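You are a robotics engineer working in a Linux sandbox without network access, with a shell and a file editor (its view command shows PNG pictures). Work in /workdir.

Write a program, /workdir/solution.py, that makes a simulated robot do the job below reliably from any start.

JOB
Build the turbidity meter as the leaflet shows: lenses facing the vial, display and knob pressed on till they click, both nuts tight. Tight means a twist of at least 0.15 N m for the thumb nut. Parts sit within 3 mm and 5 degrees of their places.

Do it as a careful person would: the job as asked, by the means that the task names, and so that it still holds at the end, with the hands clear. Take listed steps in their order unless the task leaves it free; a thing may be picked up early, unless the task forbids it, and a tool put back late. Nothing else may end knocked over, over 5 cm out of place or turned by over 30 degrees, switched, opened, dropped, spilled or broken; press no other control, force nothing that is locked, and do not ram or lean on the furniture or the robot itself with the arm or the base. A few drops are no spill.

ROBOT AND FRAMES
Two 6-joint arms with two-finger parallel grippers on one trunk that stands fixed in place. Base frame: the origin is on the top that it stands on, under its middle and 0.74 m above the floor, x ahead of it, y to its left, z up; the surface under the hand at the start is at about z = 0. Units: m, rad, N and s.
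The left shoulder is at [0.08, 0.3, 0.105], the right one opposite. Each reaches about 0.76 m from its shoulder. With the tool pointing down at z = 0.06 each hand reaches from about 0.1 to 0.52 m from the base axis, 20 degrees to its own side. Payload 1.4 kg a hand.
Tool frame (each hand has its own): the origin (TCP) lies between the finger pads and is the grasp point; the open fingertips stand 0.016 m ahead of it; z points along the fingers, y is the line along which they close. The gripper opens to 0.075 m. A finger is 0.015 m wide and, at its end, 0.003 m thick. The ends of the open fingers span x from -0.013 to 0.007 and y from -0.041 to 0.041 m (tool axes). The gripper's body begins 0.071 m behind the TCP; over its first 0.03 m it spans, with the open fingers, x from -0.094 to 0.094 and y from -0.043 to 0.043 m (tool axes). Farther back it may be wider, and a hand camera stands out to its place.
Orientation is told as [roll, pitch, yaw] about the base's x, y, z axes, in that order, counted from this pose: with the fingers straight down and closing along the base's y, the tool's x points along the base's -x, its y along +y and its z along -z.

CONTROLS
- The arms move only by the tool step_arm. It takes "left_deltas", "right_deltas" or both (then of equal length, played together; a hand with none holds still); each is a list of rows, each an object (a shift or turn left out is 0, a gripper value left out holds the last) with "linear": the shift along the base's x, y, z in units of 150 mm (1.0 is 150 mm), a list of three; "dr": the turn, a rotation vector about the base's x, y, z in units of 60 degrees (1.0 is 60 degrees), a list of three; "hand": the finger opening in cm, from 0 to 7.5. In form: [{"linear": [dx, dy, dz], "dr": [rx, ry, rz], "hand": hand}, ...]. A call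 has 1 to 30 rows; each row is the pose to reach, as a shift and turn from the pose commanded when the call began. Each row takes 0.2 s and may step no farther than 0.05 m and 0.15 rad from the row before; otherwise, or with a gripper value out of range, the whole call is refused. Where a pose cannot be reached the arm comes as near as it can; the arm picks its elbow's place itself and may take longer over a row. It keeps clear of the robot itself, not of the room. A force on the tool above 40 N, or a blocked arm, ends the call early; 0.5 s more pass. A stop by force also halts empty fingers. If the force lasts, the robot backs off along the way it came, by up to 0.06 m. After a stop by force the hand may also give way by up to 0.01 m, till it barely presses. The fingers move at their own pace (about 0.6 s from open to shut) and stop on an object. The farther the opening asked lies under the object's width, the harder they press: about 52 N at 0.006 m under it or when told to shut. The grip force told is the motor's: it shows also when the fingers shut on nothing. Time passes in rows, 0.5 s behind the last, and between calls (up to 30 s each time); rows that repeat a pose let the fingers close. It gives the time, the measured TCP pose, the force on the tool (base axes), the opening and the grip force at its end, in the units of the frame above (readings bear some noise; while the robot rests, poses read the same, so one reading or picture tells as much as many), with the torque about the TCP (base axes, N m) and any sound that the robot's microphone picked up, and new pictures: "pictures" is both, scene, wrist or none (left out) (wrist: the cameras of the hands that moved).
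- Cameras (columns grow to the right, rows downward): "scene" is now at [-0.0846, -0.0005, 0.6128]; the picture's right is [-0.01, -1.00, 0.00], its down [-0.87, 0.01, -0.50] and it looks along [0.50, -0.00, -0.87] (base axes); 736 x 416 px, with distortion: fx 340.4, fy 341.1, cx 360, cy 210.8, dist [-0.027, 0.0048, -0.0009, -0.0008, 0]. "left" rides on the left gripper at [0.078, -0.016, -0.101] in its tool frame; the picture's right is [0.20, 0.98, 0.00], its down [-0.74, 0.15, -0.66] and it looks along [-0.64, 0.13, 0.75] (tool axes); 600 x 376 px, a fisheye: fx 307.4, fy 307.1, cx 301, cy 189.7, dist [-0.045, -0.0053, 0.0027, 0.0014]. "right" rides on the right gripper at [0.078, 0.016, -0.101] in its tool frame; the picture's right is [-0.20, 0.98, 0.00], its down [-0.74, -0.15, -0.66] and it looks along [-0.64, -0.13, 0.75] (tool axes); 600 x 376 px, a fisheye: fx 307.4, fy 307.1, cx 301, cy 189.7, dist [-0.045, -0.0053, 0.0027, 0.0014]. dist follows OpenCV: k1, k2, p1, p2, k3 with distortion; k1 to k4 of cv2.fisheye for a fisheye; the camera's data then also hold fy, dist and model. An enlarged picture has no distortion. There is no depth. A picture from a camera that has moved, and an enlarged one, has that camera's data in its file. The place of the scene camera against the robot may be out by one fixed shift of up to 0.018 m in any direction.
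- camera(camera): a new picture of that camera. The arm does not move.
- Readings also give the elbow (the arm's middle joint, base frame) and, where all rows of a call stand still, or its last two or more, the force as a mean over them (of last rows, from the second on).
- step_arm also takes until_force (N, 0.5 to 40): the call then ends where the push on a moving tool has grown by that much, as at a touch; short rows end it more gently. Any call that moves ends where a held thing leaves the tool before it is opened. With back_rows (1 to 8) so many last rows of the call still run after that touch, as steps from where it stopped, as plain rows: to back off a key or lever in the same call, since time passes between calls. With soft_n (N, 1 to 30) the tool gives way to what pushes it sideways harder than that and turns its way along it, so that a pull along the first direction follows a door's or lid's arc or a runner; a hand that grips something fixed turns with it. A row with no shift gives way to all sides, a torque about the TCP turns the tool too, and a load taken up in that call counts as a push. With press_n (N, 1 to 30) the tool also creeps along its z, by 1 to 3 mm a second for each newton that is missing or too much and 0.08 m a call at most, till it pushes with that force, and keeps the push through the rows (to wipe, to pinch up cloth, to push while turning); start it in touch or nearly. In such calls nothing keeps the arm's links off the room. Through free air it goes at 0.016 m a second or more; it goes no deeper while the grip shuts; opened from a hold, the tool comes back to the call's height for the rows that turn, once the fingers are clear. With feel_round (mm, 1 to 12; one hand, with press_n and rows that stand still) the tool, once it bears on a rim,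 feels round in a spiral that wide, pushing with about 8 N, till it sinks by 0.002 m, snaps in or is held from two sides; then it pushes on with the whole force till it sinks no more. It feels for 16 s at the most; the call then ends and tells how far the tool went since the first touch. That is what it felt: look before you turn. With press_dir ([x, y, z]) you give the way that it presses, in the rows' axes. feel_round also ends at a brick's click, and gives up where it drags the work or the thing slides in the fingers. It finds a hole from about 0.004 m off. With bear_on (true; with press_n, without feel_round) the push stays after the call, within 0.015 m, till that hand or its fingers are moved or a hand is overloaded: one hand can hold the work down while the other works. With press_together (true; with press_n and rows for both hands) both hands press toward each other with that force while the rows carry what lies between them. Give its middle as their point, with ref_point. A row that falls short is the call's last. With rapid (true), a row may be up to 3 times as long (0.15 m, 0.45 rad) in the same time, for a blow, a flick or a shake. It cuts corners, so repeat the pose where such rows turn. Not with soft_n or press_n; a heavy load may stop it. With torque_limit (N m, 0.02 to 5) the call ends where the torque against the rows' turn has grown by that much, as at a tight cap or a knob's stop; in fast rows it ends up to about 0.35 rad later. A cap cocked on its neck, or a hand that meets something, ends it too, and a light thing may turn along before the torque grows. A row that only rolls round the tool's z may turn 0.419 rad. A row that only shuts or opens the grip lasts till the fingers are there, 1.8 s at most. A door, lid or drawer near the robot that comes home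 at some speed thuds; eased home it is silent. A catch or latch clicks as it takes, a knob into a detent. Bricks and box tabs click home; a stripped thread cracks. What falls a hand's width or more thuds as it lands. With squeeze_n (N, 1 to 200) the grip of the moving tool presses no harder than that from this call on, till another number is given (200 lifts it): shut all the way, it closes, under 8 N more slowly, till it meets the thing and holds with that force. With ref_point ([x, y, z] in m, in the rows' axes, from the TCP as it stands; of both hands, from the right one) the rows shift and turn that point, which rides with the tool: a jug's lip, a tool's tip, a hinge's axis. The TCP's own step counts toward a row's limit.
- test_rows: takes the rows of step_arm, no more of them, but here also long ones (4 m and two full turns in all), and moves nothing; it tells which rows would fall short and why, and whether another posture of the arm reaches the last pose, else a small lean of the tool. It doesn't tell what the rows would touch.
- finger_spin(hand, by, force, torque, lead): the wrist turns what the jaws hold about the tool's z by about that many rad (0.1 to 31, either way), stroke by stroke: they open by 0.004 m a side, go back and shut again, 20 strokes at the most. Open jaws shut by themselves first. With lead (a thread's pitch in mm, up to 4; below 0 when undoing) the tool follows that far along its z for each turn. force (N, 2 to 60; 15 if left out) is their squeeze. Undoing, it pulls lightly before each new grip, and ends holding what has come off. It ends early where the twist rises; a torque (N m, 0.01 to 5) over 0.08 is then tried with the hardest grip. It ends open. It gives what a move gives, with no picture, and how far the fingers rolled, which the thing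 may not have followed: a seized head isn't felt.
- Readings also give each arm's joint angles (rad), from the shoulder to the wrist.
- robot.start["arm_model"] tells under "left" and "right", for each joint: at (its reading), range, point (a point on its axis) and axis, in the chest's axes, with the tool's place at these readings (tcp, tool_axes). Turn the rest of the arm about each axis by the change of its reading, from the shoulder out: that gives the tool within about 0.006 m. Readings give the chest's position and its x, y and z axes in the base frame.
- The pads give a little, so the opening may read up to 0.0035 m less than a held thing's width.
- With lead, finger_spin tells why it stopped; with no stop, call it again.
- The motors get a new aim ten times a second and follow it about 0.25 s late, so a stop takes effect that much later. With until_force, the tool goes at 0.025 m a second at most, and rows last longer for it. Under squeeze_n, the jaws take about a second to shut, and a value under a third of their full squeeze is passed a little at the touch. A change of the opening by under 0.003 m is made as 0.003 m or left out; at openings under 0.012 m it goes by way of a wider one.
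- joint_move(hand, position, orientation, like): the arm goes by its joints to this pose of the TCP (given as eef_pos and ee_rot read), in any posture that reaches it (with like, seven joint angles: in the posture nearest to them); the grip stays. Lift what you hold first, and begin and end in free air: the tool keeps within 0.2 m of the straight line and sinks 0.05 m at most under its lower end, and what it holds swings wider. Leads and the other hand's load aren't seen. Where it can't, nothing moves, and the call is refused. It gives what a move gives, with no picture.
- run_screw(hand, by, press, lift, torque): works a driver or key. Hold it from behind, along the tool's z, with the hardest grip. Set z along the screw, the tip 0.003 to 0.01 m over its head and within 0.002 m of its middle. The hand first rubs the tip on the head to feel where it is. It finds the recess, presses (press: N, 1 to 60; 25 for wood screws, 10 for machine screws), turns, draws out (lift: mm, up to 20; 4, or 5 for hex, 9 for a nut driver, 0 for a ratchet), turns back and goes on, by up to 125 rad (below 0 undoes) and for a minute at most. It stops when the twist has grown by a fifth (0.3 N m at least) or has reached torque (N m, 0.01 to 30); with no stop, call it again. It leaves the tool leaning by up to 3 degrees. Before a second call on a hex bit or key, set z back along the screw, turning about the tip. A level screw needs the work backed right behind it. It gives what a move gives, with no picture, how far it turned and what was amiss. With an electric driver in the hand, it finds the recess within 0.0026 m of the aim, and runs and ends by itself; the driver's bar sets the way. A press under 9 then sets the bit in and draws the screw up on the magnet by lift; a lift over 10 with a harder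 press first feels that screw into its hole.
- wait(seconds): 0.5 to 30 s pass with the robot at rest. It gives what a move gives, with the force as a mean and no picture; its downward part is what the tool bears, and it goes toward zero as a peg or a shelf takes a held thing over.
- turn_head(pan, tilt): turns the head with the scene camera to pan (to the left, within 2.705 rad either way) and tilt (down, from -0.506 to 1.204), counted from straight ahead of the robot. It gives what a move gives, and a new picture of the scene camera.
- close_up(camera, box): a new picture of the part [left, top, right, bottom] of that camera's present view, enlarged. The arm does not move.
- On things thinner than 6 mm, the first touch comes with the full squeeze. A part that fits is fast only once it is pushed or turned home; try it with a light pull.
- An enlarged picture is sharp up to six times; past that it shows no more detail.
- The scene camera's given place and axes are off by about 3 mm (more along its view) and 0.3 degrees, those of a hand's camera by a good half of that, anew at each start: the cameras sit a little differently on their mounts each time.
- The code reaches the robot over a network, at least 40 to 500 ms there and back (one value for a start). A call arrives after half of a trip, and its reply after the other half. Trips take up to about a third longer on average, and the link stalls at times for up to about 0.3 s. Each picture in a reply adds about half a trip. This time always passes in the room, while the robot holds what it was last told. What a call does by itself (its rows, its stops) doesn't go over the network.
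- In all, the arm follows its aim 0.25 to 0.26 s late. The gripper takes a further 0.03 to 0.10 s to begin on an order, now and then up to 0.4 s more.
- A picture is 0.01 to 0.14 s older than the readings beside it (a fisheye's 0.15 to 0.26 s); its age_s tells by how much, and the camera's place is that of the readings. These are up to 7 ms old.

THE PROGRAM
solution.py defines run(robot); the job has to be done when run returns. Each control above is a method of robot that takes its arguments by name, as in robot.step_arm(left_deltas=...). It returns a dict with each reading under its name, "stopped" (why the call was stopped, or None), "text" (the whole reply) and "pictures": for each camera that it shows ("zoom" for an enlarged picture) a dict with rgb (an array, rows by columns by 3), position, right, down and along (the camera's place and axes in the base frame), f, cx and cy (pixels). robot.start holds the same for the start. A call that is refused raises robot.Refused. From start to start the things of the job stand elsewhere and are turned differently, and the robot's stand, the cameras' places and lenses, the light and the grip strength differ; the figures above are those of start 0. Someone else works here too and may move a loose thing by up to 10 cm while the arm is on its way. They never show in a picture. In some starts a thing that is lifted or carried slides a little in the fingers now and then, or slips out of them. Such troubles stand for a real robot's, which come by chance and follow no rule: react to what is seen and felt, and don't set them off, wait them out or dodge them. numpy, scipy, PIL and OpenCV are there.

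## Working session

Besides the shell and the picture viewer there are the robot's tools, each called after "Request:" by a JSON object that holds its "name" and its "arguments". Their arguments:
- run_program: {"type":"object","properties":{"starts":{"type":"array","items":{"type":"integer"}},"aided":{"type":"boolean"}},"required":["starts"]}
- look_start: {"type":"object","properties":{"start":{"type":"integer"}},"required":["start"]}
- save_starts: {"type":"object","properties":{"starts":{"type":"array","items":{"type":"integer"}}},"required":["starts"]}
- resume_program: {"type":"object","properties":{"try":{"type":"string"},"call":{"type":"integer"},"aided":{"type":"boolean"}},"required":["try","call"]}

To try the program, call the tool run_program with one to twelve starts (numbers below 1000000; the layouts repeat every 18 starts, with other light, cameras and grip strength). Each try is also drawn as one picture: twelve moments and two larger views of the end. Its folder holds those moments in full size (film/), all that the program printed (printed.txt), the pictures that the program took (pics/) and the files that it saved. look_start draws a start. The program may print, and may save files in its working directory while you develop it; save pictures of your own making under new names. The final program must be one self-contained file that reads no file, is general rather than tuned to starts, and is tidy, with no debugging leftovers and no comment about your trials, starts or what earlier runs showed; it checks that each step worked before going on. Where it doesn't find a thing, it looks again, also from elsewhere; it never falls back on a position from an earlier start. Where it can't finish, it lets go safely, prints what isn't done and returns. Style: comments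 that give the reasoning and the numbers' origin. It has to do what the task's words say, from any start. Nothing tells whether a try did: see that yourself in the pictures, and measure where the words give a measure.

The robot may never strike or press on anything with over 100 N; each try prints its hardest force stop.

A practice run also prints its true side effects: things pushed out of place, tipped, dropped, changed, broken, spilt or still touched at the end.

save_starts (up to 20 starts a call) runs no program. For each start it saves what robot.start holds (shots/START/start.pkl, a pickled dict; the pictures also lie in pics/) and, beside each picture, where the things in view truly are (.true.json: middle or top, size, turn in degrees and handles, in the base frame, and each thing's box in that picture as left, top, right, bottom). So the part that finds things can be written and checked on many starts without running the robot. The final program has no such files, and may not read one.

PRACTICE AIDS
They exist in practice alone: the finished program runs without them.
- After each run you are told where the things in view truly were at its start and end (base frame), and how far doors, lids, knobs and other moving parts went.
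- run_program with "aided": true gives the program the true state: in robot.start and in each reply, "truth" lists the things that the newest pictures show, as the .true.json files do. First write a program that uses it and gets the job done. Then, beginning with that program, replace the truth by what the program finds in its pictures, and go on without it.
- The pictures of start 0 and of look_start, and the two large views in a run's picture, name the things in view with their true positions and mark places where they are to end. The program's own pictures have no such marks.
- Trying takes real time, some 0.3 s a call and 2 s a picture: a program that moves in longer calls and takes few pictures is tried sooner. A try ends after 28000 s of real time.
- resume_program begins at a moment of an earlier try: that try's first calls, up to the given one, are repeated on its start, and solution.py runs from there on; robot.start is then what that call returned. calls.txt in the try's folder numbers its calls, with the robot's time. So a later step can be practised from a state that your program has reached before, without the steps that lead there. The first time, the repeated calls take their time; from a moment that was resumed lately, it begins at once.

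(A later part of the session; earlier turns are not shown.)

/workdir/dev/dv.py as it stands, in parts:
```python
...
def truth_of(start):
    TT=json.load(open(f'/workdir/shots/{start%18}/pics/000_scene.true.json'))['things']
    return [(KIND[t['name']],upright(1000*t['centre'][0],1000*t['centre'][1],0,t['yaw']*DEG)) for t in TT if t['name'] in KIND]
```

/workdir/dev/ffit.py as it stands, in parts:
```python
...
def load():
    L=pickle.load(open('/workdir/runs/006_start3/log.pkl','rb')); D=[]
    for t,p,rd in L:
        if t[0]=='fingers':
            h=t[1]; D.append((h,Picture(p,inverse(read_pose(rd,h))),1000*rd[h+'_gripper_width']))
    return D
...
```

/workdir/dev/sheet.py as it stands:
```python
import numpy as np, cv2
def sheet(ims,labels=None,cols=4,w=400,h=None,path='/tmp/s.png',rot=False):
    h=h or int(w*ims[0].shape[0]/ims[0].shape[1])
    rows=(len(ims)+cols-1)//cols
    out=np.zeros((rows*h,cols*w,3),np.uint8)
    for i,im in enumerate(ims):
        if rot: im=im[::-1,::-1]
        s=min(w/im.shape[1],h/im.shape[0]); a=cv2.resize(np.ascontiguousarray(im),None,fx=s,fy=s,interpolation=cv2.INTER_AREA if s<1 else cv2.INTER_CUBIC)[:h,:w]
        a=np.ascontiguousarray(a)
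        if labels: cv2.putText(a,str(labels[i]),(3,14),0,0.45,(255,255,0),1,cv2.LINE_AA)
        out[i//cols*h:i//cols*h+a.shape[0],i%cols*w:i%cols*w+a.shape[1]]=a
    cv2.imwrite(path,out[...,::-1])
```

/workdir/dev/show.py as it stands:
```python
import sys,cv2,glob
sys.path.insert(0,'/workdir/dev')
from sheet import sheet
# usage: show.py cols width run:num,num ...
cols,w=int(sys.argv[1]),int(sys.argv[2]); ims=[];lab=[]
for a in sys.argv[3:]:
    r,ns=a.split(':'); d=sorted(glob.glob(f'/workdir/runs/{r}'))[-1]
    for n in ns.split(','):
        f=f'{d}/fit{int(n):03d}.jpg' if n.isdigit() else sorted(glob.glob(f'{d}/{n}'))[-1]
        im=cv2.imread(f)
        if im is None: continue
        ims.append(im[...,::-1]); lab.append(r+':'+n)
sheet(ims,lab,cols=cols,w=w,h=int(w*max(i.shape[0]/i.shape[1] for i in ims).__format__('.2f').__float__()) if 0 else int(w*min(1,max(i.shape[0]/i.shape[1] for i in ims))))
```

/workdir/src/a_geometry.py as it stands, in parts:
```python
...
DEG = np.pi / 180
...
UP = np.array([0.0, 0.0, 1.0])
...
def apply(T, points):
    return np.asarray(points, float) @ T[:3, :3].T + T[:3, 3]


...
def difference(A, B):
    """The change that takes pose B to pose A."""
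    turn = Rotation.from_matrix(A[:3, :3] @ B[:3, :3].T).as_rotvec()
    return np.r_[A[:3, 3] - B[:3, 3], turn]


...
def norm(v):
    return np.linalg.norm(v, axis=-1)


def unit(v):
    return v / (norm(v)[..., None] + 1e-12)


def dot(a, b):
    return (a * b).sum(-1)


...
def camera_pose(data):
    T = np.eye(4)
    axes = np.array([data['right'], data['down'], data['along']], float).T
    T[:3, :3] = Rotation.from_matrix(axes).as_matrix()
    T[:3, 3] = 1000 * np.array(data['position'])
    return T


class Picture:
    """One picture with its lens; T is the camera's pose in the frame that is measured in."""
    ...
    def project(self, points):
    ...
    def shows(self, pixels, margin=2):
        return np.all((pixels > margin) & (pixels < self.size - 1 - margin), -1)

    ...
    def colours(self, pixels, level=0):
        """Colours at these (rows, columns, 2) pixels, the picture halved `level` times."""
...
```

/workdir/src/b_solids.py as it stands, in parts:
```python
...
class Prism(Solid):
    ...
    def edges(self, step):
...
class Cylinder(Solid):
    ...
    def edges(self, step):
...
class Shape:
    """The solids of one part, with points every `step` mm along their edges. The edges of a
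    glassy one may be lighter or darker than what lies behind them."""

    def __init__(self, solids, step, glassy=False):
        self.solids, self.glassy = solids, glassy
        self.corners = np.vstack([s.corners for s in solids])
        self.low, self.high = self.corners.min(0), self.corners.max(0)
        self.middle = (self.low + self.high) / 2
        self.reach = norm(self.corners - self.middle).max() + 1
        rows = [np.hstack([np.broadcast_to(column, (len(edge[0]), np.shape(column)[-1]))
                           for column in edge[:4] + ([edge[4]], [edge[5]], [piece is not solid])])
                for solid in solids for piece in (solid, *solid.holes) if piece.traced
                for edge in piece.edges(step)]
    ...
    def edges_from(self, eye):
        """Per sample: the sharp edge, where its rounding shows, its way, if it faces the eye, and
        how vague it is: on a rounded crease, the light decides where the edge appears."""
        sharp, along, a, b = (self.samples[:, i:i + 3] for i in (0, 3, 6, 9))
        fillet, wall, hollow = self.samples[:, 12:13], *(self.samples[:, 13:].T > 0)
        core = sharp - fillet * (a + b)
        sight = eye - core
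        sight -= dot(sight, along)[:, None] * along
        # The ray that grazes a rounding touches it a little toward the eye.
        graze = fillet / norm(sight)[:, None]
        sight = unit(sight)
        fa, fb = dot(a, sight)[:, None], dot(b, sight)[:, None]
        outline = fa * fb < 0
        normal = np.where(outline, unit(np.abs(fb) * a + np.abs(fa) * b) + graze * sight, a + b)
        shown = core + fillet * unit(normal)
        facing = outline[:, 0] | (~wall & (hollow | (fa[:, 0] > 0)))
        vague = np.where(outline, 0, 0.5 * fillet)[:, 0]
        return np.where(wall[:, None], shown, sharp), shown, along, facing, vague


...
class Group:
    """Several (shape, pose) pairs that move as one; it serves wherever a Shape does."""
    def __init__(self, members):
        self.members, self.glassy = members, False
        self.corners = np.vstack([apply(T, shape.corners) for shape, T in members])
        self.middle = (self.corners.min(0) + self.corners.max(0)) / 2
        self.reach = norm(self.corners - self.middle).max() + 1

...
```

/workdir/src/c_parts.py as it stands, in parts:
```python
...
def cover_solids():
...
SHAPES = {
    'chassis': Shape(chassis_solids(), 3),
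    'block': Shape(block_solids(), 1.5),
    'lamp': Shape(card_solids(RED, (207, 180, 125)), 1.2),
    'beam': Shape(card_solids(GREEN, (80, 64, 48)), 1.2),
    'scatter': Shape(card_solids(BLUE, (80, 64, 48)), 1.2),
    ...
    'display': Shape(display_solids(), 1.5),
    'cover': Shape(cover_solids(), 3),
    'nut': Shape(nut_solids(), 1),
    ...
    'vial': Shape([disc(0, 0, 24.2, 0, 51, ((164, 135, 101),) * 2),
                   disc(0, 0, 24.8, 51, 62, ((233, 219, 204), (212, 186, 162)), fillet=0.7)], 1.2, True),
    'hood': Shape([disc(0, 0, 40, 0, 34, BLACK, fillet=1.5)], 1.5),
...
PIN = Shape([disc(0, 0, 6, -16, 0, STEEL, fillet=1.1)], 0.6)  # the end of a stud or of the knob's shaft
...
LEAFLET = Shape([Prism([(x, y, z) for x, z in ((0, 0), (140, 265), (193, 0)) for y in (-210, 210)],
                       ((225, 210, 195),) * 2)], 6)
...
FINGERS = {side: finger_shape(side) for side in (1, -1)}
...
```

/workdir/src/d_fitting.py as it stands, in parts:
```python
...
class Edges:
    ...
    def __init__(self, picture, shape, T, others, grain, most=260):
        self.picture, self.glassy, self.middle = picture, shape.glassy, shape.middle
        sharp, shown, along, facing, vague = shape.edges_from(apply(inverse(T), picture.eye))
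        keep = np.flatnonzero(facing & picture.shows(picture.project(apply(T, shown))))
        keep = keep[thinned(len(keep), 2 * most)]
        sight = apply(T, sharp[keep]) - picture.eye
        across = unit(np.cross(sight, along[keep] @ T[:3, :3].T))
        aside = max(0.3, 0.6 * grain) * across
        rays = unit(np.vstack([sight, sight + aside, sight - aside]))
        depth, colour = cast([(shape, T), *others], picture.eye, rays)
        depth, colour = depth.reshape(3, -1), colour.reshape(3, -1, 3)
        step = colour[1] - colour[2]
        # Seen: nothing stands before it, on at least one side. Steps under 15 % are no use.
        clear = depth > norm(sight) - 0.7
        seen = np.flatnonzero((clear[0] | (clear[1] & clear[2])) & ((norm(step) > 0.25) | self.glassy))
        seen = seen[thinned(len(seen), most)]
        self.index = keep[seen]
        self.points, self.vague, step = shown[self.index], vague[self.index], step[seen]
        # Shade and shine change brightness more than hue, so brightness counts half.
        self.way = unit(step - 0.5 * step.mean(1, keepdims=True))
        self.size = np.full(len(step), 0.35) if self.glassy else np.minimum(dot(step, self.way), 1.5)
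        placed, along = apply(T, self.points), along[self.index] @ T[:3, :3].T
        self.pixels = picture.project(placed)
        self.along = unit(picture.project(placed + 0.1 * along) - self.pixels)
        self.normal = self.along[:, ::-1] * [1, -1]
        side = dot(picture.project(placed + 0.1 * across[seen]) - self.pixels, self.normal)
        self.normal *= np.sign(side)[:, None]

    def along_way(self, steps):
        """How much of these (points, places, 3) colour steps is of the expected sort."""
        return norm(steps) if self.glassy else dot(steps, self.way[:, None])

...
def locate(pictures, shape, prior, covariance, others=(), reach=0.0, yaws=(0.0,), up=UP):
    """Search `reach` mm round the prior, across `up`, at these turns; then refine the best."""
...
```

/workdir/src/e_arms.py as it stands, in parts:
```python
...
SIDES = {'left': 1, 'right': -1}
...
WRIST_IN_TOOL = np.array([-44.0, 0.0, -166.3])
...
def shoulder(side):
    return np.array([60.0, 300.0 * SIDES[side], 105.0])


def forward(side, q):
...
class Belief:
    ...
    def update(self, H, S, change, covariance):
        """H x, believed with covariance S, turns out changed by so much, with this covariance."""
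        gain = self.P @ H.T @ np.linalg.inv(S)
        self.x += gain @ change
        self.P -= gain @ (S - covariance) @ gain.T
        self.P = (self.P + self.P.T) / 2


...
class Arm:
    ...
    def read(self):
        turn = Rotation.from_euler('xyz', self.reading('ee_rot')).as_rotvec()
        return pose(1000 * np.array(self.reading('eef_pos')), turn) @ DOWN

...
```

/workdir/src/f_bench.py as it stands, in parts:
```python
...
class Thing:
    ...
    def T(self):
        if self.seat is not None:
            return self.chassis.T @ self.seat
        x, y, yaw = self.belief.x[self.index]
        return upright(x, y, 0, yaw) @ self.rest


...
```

View /tmp/s.png

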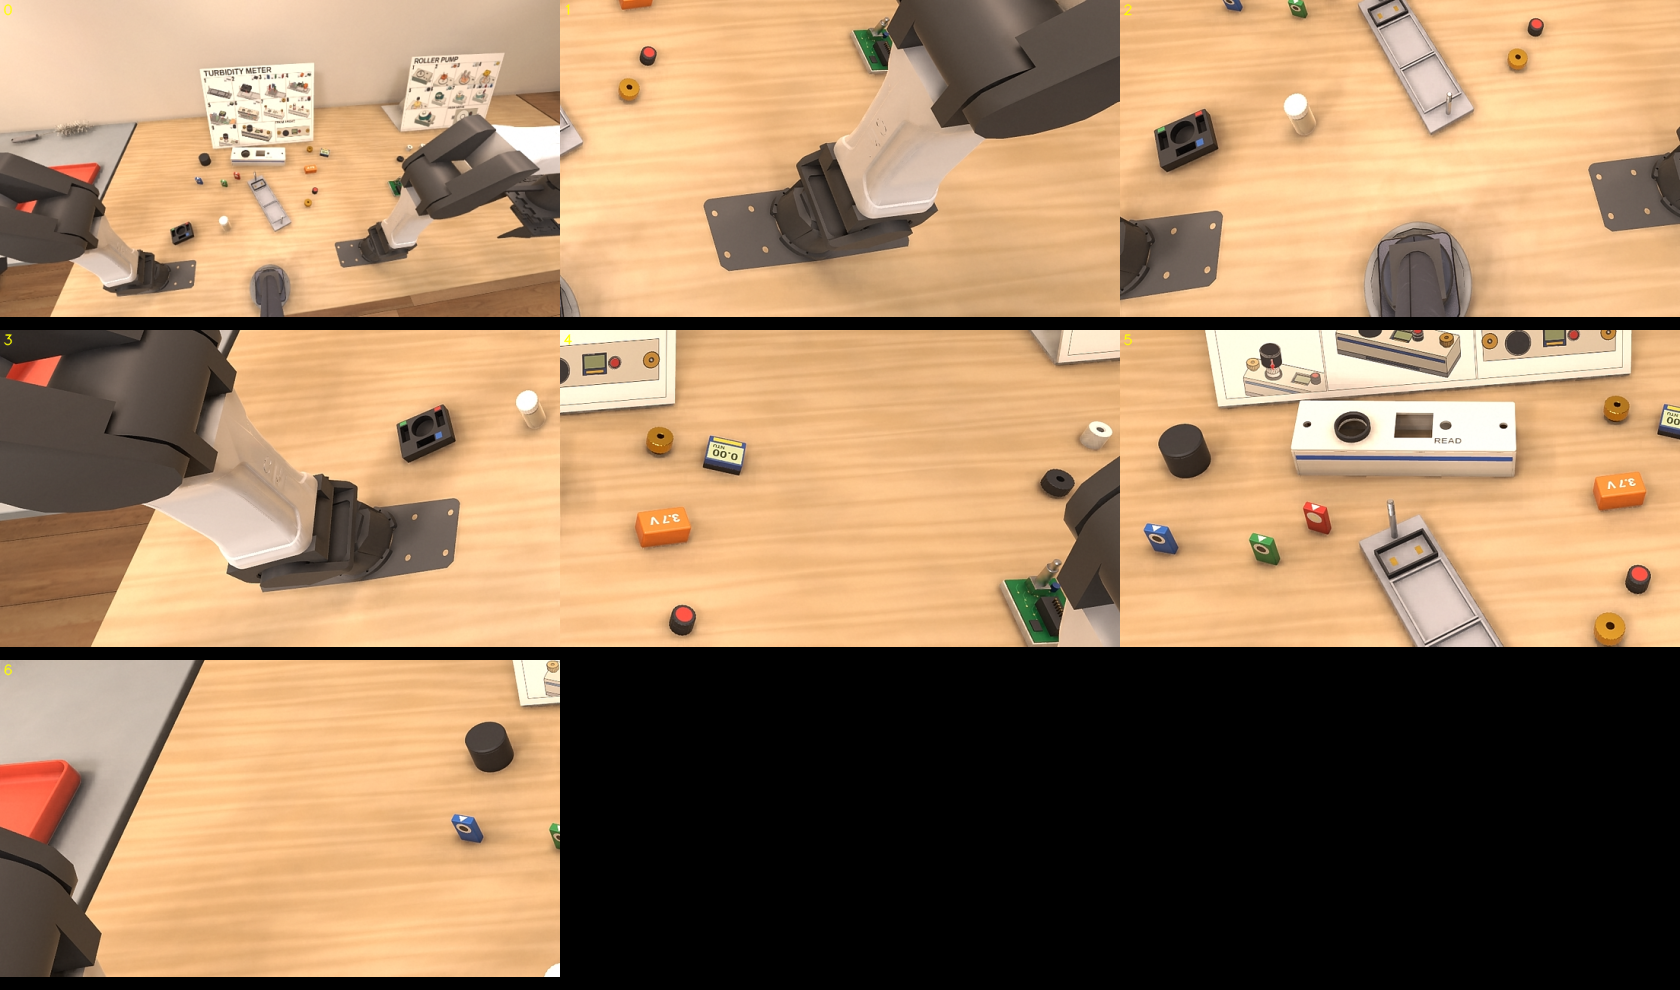

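```bash
cd /workdir; cat > /tmp/p.py <<'E'
import sys; sys.path.insert(0,'/workdir/dev')
from dv import *
parts=[(s,k,T[:3,3]) for s in range(18) for k,T in truth_of(s)]
print([len(truth_of(s)) for s in range(18)])
print([(s,k,p[:2].round().tolist()) for s,k,p in parts if abs(p[1])>330 and p[0]<300])
cams=[camera_pose(pickle.load(open(f'/workdir/shots/{s}/start.pkl','rb'))['pictures']['scene']) for s in range(18)]
print(np.array([c[:3,3] for c in cams]).T.round()); print([round(pickle.load(open(f'/workdir/shots/{s}/start.pkl','rb'))['pictures']['scene']['f']) for s in range(18)])
eye=np.array([-85,0,613.])
for q in ([1.7,-0.2,1.7,1.3],[1.7,0.4,1.0,1.3],[1.9,0.4,1.0,1.3],[2.0,0.5,0.9,1.3],[2.0,0.3,1.3,1.3],[2.2,0.3,1.3,1.3]):
    w=[]
    for side,sg in SIDES.items():
        qq=np.array([q[0]*sg,*q[1:],0,0]); S=shoulder(side); d=np.array([np.cos(qq[0]),np.sin(qq[0]),0])
        E=S+d*(20+264*np.sin(q[1]))+UP*264*np.cos(q[1]); T=forward(side,qq); W=apply(T,WRIST_IN_TOOL)
        pts=np.vstack([np.linspace(S,E,15),np.linspace(E,W,15),np.linspace(W,T[:3,3],8)])
        for s,k,p in parts:
            r=unit(p-eye); w.append((round(norm(np.cross(pts-eye,r)).min()),s,k))
    print(q,T[:3,3].round(),sorted(w)[:5])
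E
python3 /tmp/p.py
```

```text
[14, 14, 14, 14, 14, 14, 14, 14, 14, 14, 14, 14, 14, 14, 13, 14, 14, 14]
[(0, 'block', [297.0, 332.0]), (2, 'board', [245.0, -477.0]), (4, 'chassis', [243.0, 356.0]), (5, 'battery', [280.0, -338.0]), (6, 'vial', [242.0, 404.0]), (8, 'hood', [259.0, 378.0]), (10, 'nut', [204.0, -368.0]), (11, 'knob', [133.0, -500.0]), (12, 'display', [272.0, -389.0]), (13, 'block', [245.0, 362.0]), (14, 'knob', [271.0, -450.0])]
[[-85. -77. -73. -86. -79. -90. -88. -78. -76. -77. -79. -99. -85. -91. -84. -88. -79. -81.]
 [ -0.  17. -10.   1.   4. -13.  16.  12.  -3.  -2.   8. -41. -17.  24. -18. -22.  -2.   4.]
 [613. 622. 626. 612. 618. 609. 612. 620. 622. 621. 619. 611. 614. 611. 616. 613. 618. 616.]]
[340, 305, 266, 342, 346, 350, 346, 363, 344, 269, 276, 365, 294, 290, 302, 347, 351, 319]
[1.7, -0.2, 1.7, 1.3] [  28. -545.  200.] [(23, 11, 'knob'), (36, 2, 'board'), (56, 14, 'knob'), (59, 15, 'battery'), (62, 10, 'nut')]
[1.7, 0.4, 1.0, 1.3] [   6. -713.  213.] [(10, 11, 'knob'), (84, 0, 'vial'), (85, 2, 'board'), (85, 10, 'nut'), (89, 10, 'knob')]
[1.9, 0.4, 1.0, 1.3] [ -75. -695.  213.] [(18, 11, 'knob'), (84, 0, 'vial'), (86, 10, 'nut'), (89, 10, 'knob'), (92, 2, 'board')]
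[2.0, 0.5, 0.9, 1.3] [-123. -701.  201.] [(27, 11, 'knob'), (84, 0, 'vial'), (87, 10, 'nut'), (89, 10, 'knob'), (95, 15, 'nut')]
[2.0, 0.3, 1.3, 1.3] [ -90. -627.  166.] [(17, 11, 'knob'), (84, 0, 'vial'), (85, 10, 'nut'), (89, 2, 'board'), (89, 10, 'knob')]
[2.2, 0.3, 1.3, 1.3] [-152. -591.  166.] [(23, 11, 'knob'), (84, 0, 'vial'), (86, 10, 'nut'), (89, 10, 'knob'), (93, 2, 'board')]
```

```bash
cd /workdir; cat > /tmp/p.py <<'E'
import sys; sys.path.insert(0,'/workdir/dev')
from dv import *
for s in range(18):
    st=pickle.load(open(f'/workdir/shots/{s}/start.pkl','rb')); d=st['pictures']['scene']; pic=Picture(d,camera_pose(d))
    o=[]
    for cx,cy in ((150,0),(400,0),(200,-450),(400,350)):
        g=np.stack(np.meshgrid(np.arange(-80,80,4)+cx,np.arange(-80,80,4)+cy,[0.]),-1)[:,:,0]
        o.append(np.median(pic.colours(pic.project(g)).reshape(-1,3),0).round().astype(int).tolist())
    print(s,o,'L',np.median(st['pictures']['left']['rgb'][:150].reshape(-1,3),0), np.round(st.get('head pan, tilt',st.get('head')),2) if s<3 else '')
D=pickle.load(open('/workdir/runs/015_start2/survey.pkl','rb'))
for d in D['pics']:
    pic=Picture(d,camera_pose(d)); g=np.stack(np.meshgrid(np.arange(250,290,2),np.arange(170,200,2),[0.]),-1)[:,:,0]; u=pic.project(g)
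    if pic.shows(u).all(): print(pic.colours(u).mean((0,1)))
E
python3 /tmp/p.py
```

```text
0 [[146, 122, 89], [128, 105, 75], [144, 134, 121], [118, 94, 66]] L [157. 126.  89.] [-0.01  1.05]
1 [[213, 184, 154], [205, 168, 133], [202, 181, 186], [165, 133, 102]] L [187. 153. 118.] [0.2  0.93]
2 [[253, 202, 151], [214, 173, 133], [253, 228, 203], [231, 178, 123]] L [236. 184. 129.] [-0.12  0.88]
3 [[194, 171, 139], [205, 165, 122], [212, 189, 174], [167, 133, 95]] L [206. 167. 125.] 
4 [[184, 162, 127], [167, 146, 110], [157, 158, 158], [132, 113, 85]] L [172. 142. 104.] 
5 [[180, 155, 119], [169, 138, 99], [178, 166, 152], [141, 113, 79]] L [152. 122.  87.] 
6 [[183, 153, 117], [175, 144, 107], [179, 162, 156], [141, 113, 83]] L [190. 157. 116.] 
7 [[151, 137, 109], [140, 125, 97], [153, 156, 160], [117, 104, 82]] L [149. 126.  97.] 
8 [[210, 188, 152], [207, 178, 141], [232, 223, 212], [196, 167, 121]] L [189. 155. 115.] 
9 [[176, 152, 125], [161, 137, 109], [171, 168, 168], [148, 124, 96]] L [166. 142. 112.] 
10 [[177, 159, 123], [170, 143, 107], [184, 174, 163], [145, 119, 86]] L [188. 158. 114.] 
11 [[184, 156, 119], [186, 152, 109], [203, 181, 146], [191, 153, 107]] L [180. 140. 100.] 
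12 [[164, 143, 110], [169, 138, 99], [177, 169, 154], [151, 121, 86]] L [154. 124.  88.] 
13 [[194, 166, 129], [162, 143, 112], [184, 179, 172], [144, 120, 88]] L [173. 144. 108.] 
14 [[162, 139, 110], [161, 133, 97], [183, 154, 127], [147, 119, 86]] L [141. 116.  87.] 
15 [[200, 168, 130], [181, 150, 112], [177, 161, 144], [175, 143, 106]] L [163. 129.  93.] 
16 [[244, 208, 162], [233, 193, 145], [230, 221, 211], [168, 139, 100]] L [194. 162. 124.] 
17 [[204, 154, 116], [178, 138, 106], [185, 159, 146], [173, 128, 91]] L [200. 161. 123.] 
[247.02 191.28 134.46]
[248.9  192.85 135.33]
[248.86 192.78 135.23]
[249.11 193.   135.43]
```

```bash
cd /workdir; python3 - <<'E'
import re
def sub(f,a,b,n=1):
    s=open(f).read(); assert s.count(a)>=1,(f,a); open(f,'w').write(s.replace(a,b) if n==0 else s.replace(a,b,n))
# per-sample polarity-free edges
f='src/b_solids.py'
sub(f,'''    """The solids of one part, with points every `step` mm along their edges. The edges of a
    glassy one may be lighter or darker than what lies behind them."""

    def __init__(self, solids, step, glassy=False):
        self.solids, self.glassy = solids, glassy''','''    """The solids of one part, with points every `step` mm along their edges. A pale one, of
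    glass or white and often in shade, may be lighter or darker than what lies behind it."""

    def __init__(self, solids, step, pale=False):
        self.solids, self.pale = solids, pale''')
sub(f,'''        """Per sample: the sharp edge, where its rounding shows, its way, if it faces the eye, and
        how vague it is: on a rounded crease, the light decides where the edge appears."""''','''        """Per sample: the sharp edge, where its rounding shows, its way, if it faces the eye, how
        vague it is (on a rounded crease, the light decides where it appears), and if it is pale."""''')
sub(f,"along, facing, vague\n","along, facing, vague, np.full(len(a), self.pale)\n")
sub(f,"self.members, self.glassy = members, False","self.members = members")
f='src/d_fitting.py'
sub(f,"self.picture, self.glassy, self.middle = picture, shape.glassy, shape.middle","self.picture, self.middle = picture, shape.middle")
sub(f,"sharp, shown, along, facing, vague =","sharp, shown, along, facing, vague, pale =")
sub(f,"| self.glassy))","| pale[keep]))")
sub(f,"self.points, self.vague, step = shown[self.index], vague[self.index], step[seen]","self.points, self.vague, self.pale, step = shown[self.index], vague[self.index], pale[self.index], step[seen]")
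sub(f,"np.full(len(step), 0.35) if self.glassy else np.minimum(dot(step, self.way), 1.5)","np.where(self.pale, 0.35, np.minimum(dot(step, self.way), 1.5))")
sub(f,"norm(steps) if self.glassy else dot(steps, self.way[:, None])","np.where(self.pale[:, None], norm(steps), dot(steps, self.way[:, None]))")
sub('src/c_parts.py',"Shape(cover_solids(), 3)","Shape(cover_solids(), 3, pale=True)")
sub('src/c_parts.py',"1.2, True)","1.2, pale=True)")
E
cat > dev/refit.py <<'E'
from dv import *
NAMES={**SHAPES,'pin':PIN,'leaflet':LEAFLET,'f1':FINGERS[1],'f-1':FINGERS[-1]}
def shape_of(p): return Group([(shape_of(s),T) for s,T in p]) if isinstance(p,list) else NAMES[p]
def load(f):
    d=pickle.load(open(f,'rb')); pics=[]
    for q in d['pics']:
        p=Picture.__new__(Picture); p.__dict__.update(q); p.rgb=cv2.imdecode(q['rgb'],1); pics.append(p)
    d['pics']=pics; d['name']=d['shape'] if isinstance(d['shape'],str) else 'group'; d['shape']=shape_of(d['shape']); d['others']=[(shape_of(s),T) for s,T in d['others']]; return d
def dv(d): return np.r_[d[:3],d[3:]/DEG]
if __name__=='__main__':
    for f in sorted(glob.glob(sys.argv[1])):
        d=load(f)
        if d['name']!=sys.argv[2]: continue
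        r=locate(d['pics'],d['shape'],d['prior'],d['cov'],d['others'],*d['a'],**d['k'])
        print(f[-22:],f'q={r.quality:.2f} n={r.count}','vs old',dv(difference(r.T,d['T'])),'vs prior',dv(difference(r.T,d['prior'])))
E
cd dev; python3 refit.py '/workdir/runs/013_start*/fit*.pkl' cover
```

```text
013_start12/fit002.pkl q=0.71 n=229 vs old [-0.7  -0.17  0.5  -0.16 -0.03 -0.26] vs prior [ 2.34 -2.9  -2.01  0.3  -0.16  0.21]
013_start12/fit019.pkl q=0.73 n=260 vs old [-0.61  0.35  0.89  0.34  0.1  -0.1 ] vs prior [-0.06  1.58 -1.44 -0.15  0.13 -0.2 ]
013_start12/fit068.pkl q=0.77 n=260 vs old [-0.08  0.02  0.15 -0.03 -0.01  0.05] vs prior [ 0.93 -0.65 -0.87  0.1  -0.22  0.08]
013_start12/fit085.pkl q=0.70 n=189 vs old [-0.04  0.13  0.01  0.04 -0.11  0.06] vs prior [-0.12  1.2   1.1  -0.01 -0.07  0.17]
013_start12/fit108.pkl q=0.62 n=260 vs old [-0.28 -0.14 -0.01  0.01  0.04 -0.08] vs prior [ 1.46  1.07  0.61  0.06 -0.18 -0.45]
013_start12/fit114.pkl q=0.58 n=203 vs old [-0.31 -0.27  0.26 -0.12  0.15  0.03] vs prior [-0.18 -0.46 -1.32 -0.1  -0.16  0.07]
013_start12/fit130.pkl q=0.87 n=247 vs old [-0.15 -0.03  0.14 -0.02  0.08 -0.03] vs prior [ 1.41  0.03  0.29  0.   -0.13 -0.06]
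013_start12/fit133.pkl q=0.88 n=239 vs old [ 0.03 -0.02 -0.04  0.05  0.    0.  ] vs prior [-0.38 -0.27 -0.21  0.14 -0.18 -0.19]
013_start12/fit134.pkl q=0.86 n=246 vs old [-0.01  0.01 -0.03  0.05 -0.   -0.03] vs prior [-0.29 -0.11  0.32  0.18 -0.09 -0.11]
013_start12/fit135.pkl q=0.86 n=246 vs old [-0.01  0.01 -0.03  0.03 -0.01 -0.03] vs prior [-0.36 -0.14  0.43  0.21 -0.1  -0.12]
013_start12/fit137.pkl q=0.82 n=247 vs old [-0.01 -0.    0.   -0.03 -0.01  0.01] vs prior [-0.08 -0.05  0.09  0.19 -0.07 -0.07]
013_start12/fit138.pkl q=0.83 n=247 vs old [-0.01  0.   -0.   -0.04 -0.01  0.01] vs prior [-0.1  -0.09  0.12  0.25 -0.07 -0.08]
013_start12/fit140.pkl q=0.82 n=250 vs old [-0.02  0.    0.01 -0.06 -0.01  0.02] vs prior [ 0.01 -0.03  0.    0.01  0.    0.01]
013_start12/fit141.pkl q=0.82 n=250 vs old [-0.02  0.01  0.01 -0.08 -0.    0.02] vs prior [ 0.01 -0.03  0.    0.01  0.01  0.01]
013_start12/fit143.pkl q=0.59 n=231 vs old [-0.75  0.38  1.2  -0.38 -0.77  0.3 ] vs prior [ 0.89 -0.17 -6.96  0.01  4.03  0.28]
/013_start3/fit136.pkl q=0.85 n=260 vs old [ 0.11  0.   -0.17 -0.02  0.07 -0.03] vs prior [ 1.5  -0.05 -0.66  0.08  0.15  0.32]
/013_start3/fit138.pkl q=0.85 n=255 vs old [ 0.03 -0.02 -0.06  0.01  0.02  0.02] vs prior [ 0.34 -0.35 -0.48  0.15  0.22  0.01]
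/013_start3/fit139.pkl q=0.84 n=252 vs old [-0.   -0.04 -0.03  0.07 -0.03  0.  ] vs prior [ 0.11 -0.11 -0.29  0.2   0.13  0.09]
/013_start3/fit140.pkl q=0.84 n=252 vs old [-0.02 -0.05 -0.02  0.09 -0.03  0.  ] vs prior [ 0.15 -0.12 -0.36  0.24  0.13  0.09]
/013_start3/fit142.pkl q=0.83 n=253 vs old [-0.07  0.01 -0.05  0.04 -0.06 -0.03] vs prior [ 0.09 -0.09 -0.07  0.15  0.02  0.01]
/013_start3/fit143.pkl q=0.83 n=253 vs old [-0.08  0.01 -0.05  0.04 -0.06 -0.04] vs prior [ 0.1  -0.11 -0.09  0.18  0.03  0.01]
/013_start7/fit014.pkl q=0.71 n=260 vs old [ 0.39  0.31 -0.14 -0.02  0.04 -0.02] vs prior [-7.67  1.   -2.11  0.32 -0.2  -2.34]
/013_start7/fit035.pkl q=0.69 n=260 vs old [ 0.06 -0.04  0.07 -0.01  0.1  -0.06] vs prior [ 0.87 -1.6  -0.34  0.19 -0.11 -0.09]
/013_start7/fit054.pkl q=0.68 n=260 vs old [-0.33 -0.17  0.21 -0.01  0.13  0.  ] vs prior [-0.07  0.8  -0.52  0.05 -0.19 -0.33]
/013_start7/fit092.pkl q=0.72 n=260 vs old [-0.23 -0.27 -0.06 -0.12 -0.21  0.13] vs prior [ 2.58 -0.67  4.69 -0.67  0.11  0.38]
/013_start7/fit116.pkl q=0.34 n=255 vs old [ 0.18  0.22 -0.05  0.03 -0.   -0.04] vs prior [ 0.07  0.61 -0.25 -0.01 -0.01 -0.08]
/013_start7/fit134.pkl q=0.78 n=260 vs old [-0.22  0.    0.09 -0.02  0.04 -0.02] vs prior [-0.13 -0.42  0.92 -0.05  0.1   0.1 ]
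/013_start7/fit139.pkl q=0.78 n=259 vs old [-0.02 -0.01 -0.01  0.01  0.03 -0.  ] vs prior [ 0.48 -0.02 -1.78 -0.11  0.07 -0.16]
/013_start7/fit140.pkl q=0.79 n=260 vs old [-0.06 -0.    0.02  0.    0.02 -0.  ] vs prior [-0.01  0.09 -0.62 -0.06  0.03 -0.07]
/013_start7/fit141.pkl q=0.75 n=255 vs old [ 0.02  0.02 -0.02  0.    0.03 -0.03] vs prior [ 0.41  0.23 -0.32 -0.02  0.19 -0.16]
/013_start7/fit142.pkl q=0.75 n=257 vs old [ 0.05 -0.05 -0.04  0.12  0.05 -0.02] vs prior [ 0.61  0.08 -0.52  0.23  0.23 -0.16]
/013_start7/fit144.pkl q=0.75 n=257 vs old [-0.   -0.06  0.    0.15  0.03 -0.01] vs prior [ 0.12 -0.04 -0.13  0.01  0.04  0.01]
/013_start7/fit145.pkl q=0.74 n=256 vs old [-0.02 -0.03 -0.02  0.08  0.02 -0.02] vs prior [ 0.08  0.03 -0.14 -0.13  0.04 -0.  ]
/013_start8/fit001.pkl q=0.75 n=260 vs old [ 0.54  0.13 -0.1  -0.15 -0.03 -0.22] vs prior [-1.49 -3.07 -2.38 -1.25 -2.08  0.35]
/013_start8/fit051.pkl q=0.79 n=260 vs old [ 0.51  0.45 -0.16 -0.01  0.04  0.03] vs prior [-0.54  1.6   0.67 -0.05 -0.14 -0.1 ]
/013_start8/fit069.pkl q=0.58 n=260 vs old [-0.38  0.1   0.24  0.01  0.14 -0.12] vs prior [ 0.31 -0.32 -0.08  0.    0.06 -0.18]
/013_start8/fit100.pkl q=0.43 n=242 vs old [  7.37 -10.83  -0.02  -0.3   -0.23   2.13] vs prior [ 2.79 -1.49  2.09 -0.03  0.01  0.37]
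/013_start8/fit118.pkl q=0.84 n=249 vs old [-0.01  0.01 -0.02 -0.02 -0.02  0.  ] vs prior [ 0.01 -2.06 -0.34  0.06 -0.21  0.21]
/013_start8/fit120.pkl q=0.86 n=254 vs old [-0.01  0.01 -0.   -0.03 -0.01 -0.  ] vs prior [ 0.51  0.71  0.81 -0.11 -0.03 -0.12]
/013_start8/fit121.pkl q=0.85 n=245 vs old [-0.01  0.01  0.   -0.01 -0.01 -0.  ] vs prior [-0.04  0.41  0.36 -0.07  0.03 -0.03]
/013_start8/fit122.pkl q=0.86 n=243 vs old [-0.01 -0.   -0.    0.   -0.01 -0.  ] vs prior [ 0.06  0.1  -0.06 -0.01 -0.01 -0.05]
/013_start8/fit123.pkl q=0.84 n=239 vs old [ 0.   -0.08  0.03  0.1  -0.01  0.02] vs prior [ 0.11 -0.08 -0.15  0.22 -0.12 -0.02]
/013_start8/fit124.pkl q=0.84 n=239 vs old [ 0.01 -0.05  0.04  0.05 -0.01  0.02] vs prior [ 0.17 -0.05 -0.21  0.19 -0.11 -0.01]
/013_start8/fit126.pkl q=0.83 n=240 vs old [-0.05 -0.01  0.05  0.03 -0.01 -0.02] vs prior [ 0.06 -0.05 -0.07  0.11 -0.08  0.01]
/013_start8/fit127.pkl q=0.83 n=240 vs old [-0.08 -0.02  0.08  0.05 -0.02 -0.02] vs prior [ 0.08 -0.06 -0.1   0.13 -0.08  0.01]
/013_start8/fit129.pkl q=0.84 n=239 vs old [-0.06 -0.03  0.05  0.06 -0.01 -0.01] vs prior [-0.07 -0.05  0.05  0.1  -0.   -0.02]
/013_start8/fit130.pkl q=0.84 n=239 vs old [-0.08 -0.04  0.07  0.08 -0.01 -0.01] vs prior [-0.1  -0.07  0.08  0.12 -0.01 -0.02]
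/013_start8/fit132.pkl q=0.87 n=231 vs old [ 0.01  0.03 -0.01 -0.04 -0.01  0.  ] vs prior [ 0.2  -0.13 -0.33  0.46  0.12 -0.04]
/013_start8/fit209.pkl q=0.78 n=240 vs old [-0.   -0.    0.01  0.01 -0.04  0.03] vs prior [-0.02 -0.09 -0.1  -0.    0.13  0.11]
/013_start8/fit213.pkl q=0.79 n=256 vs old [ 0.01  0.01 -0.01  0.   -0.03  0.01] vs prior [ 0.07 -0.05 -0.03  0.02  0.13  0.03]
```

```bash
cd /workdir; awk '/===== cover/{f=1} /===== nut/{f=0} f' runs/013_start12/log.txt | tail -22 | cut -c1-170; grep "TRUTH cover" runs/013_start12/log.txt | uniq -c; grep -E "TRUTH (disp|board|lamp|beam|scatter|batt|block)" runs/013_start12/log.txt | head -7| cut -c1-120; python3 dev/show.py 3 480 013_start12:140,143,157
```

```text
   fit137 cover q=0.52 n=247 d [-0.07 -0.05  0.08  0.22 -0.06 -0.08] sd [0.16 0.18 0.21 0.29 0.1  0.1 ] 0.1s
   fit138 cover q=0.52 n=247 d [-0.09 -0.09  0.12  0.28 -0.06 -0.09] sd [0.18 0.2  0.24 0.32 0.1  0.1 ] 0.1s
#285 t=420 step r n=3 [250.4  11.6 110.1] F [-0.6  0.4  0. ] Tz 0.03 w 59.7 54.1  
#286 t=421 step r n=2 [251.7  11.6 107.8] F [-0.1  0.1 -0.7] Tz 0.03 w 59.7 54.0  
   fit139 group q=0.59 n=269 d [-0.07 -0.55 -0.17  0.21 -0.19 -0.01] sd [0.2  0.18 0.39 0.21 0.17 0.11] 0.1s
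   fit140 cover q=0.53 n=248 d [ 0.03 -0.03 -0.01  0.07  0.01 -0.  ] sd [0.17 0.18 0.21 0.28 0.09 0.09] 0.1s
   fit141 cover q=0.53 n=248 d [ 0.04 -0.05 -0.01  0.09  0.01 -0.01] sd [0.18 0.19 0.24 0.31 0.09 0.09] 0.1s
#289 t=424 step r n=6 [234.1  62.6 106.8] F [ 0.6 -0.8 -1. ] Tz 0.0 w 59.7 53.7  
#290 t=424 step r n=2 [235.   63.4 108.1] F [-1.5 -0.4 -1.7] Tz 0.02 w 59.7 54.3  
#291 t=427 step r n=8 [235.7  62.3  72.3] F [-1.3 -2.8 -0.7] Tz -0.05 w 59.7 53.6  
  OVER above [ 0.78 -1.88 22.5  -0.29 -0.01 -0.28]
#292 t=429 step r n=8 [233.8  63.4  62.8] F [1.4 2.4 4.3] Tz 0.0 w 59.7 54.2  
  DIP 0 [-0.85 -0.42 12.96 -0.25  0.31 -0.2 ] want [0. 0.] depth 16 F [1.4, 2.4, 4.3]
#293 t=430 step r n=4 [233.6  63.8  57. ] F [1.3 2.4 6.5] Tz 0.01 w 59.3 53.7  
  OVER down [-0.94  0.13  7.22  0.19  0.37 -0.12]
#294 t=432 step r n=1 [234.   63.5  57.4] F [-0.2 -0.1  0.1] Tz -0.01 w 66.3 0.0  
#295 t=434 step r n=6 [235.7  63.7  95.1] F [ 0.4  0.  -0.3] Tz -0.02 w 66.3 0.2  
   fit142 group q=0.34 n=76 d [ 0.72 -3.36 -0.62 -0.14  0.24 -1.67] sd [0.49 0.31 0.68 0.28 0.22 0.17] 0.2s
   fit143 cover q=0.77 n=241 d [ 1.63 -0.56 -8.16  0.4   4.8  -0.  ] sd [0.18 0.2  0.32 0.3  0.09 0.1 ] 0.1s
   SEATED cover [-2.96 -0.6   7.77 -0.36  4.8  -0.02] 0.77
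   TRUTH cover [0.236, 0.069, 0.044] in chassis [-2.2 -0.4 44. ] foot 21.0 yaw 1.0 tilt 5
CHECKPOINT 8 call 299
      1    TRUTH cover [0.236, 0.069, 0.044] in chassis [-2.2 -0.4 44. ] foot 21.0 yaw 1.0 tilt 5
      1    TRUTH cover [0.237, 0.068, 0.035] in chassis [-1.2 -0.7 35. ] foot 12.0 yaw 1.0 tilt 0
   TRUTH block [0.192, 0.056, 0.022] in chassis [-48.1   0.1  22. ] foot 12.5 yaw 0.0 tilt 0
   TRUTH lamp [0.174, 0.045, 0.032] in chassis [-68.5  -5.2  32. ] foot 15.5 yaw 90.0 tilt 0
   TRUTH beam [0.214, 0.056, 0.032] in chassis [-27.   -6.4  32. ] foot 15.5 yaw -90.0 tilt 0
   TRUTH scatter [0.187, 0.07, 0.032] in chassis [-48.8  14.9  32. ] foot 15.5 yaw 0.0 tilt 0
   TRUTH battery [0.303, 0.09, 0.023] in chassis [68.   0.1 23. ] foot 12.0 yaw 179.0 tilt 0
   TRUTH board [0.255, 0.075, 0.037] in chassis [17.7 -0.2 37. ] foot 12.5 yaw 0.0 tilt 0
   TRUTH display [0.246, 0.073, 0.04] in chassis [ 8.5  0.5 40. ] foot 33.0 yaw 0.0 tilt 0[ WARN:0@0.015] global loadsave.cpp:275 findDecoder imread_('/workdir/runs/013_start12/fit157.jpg'): can't open/read file: check file path/integrity
```

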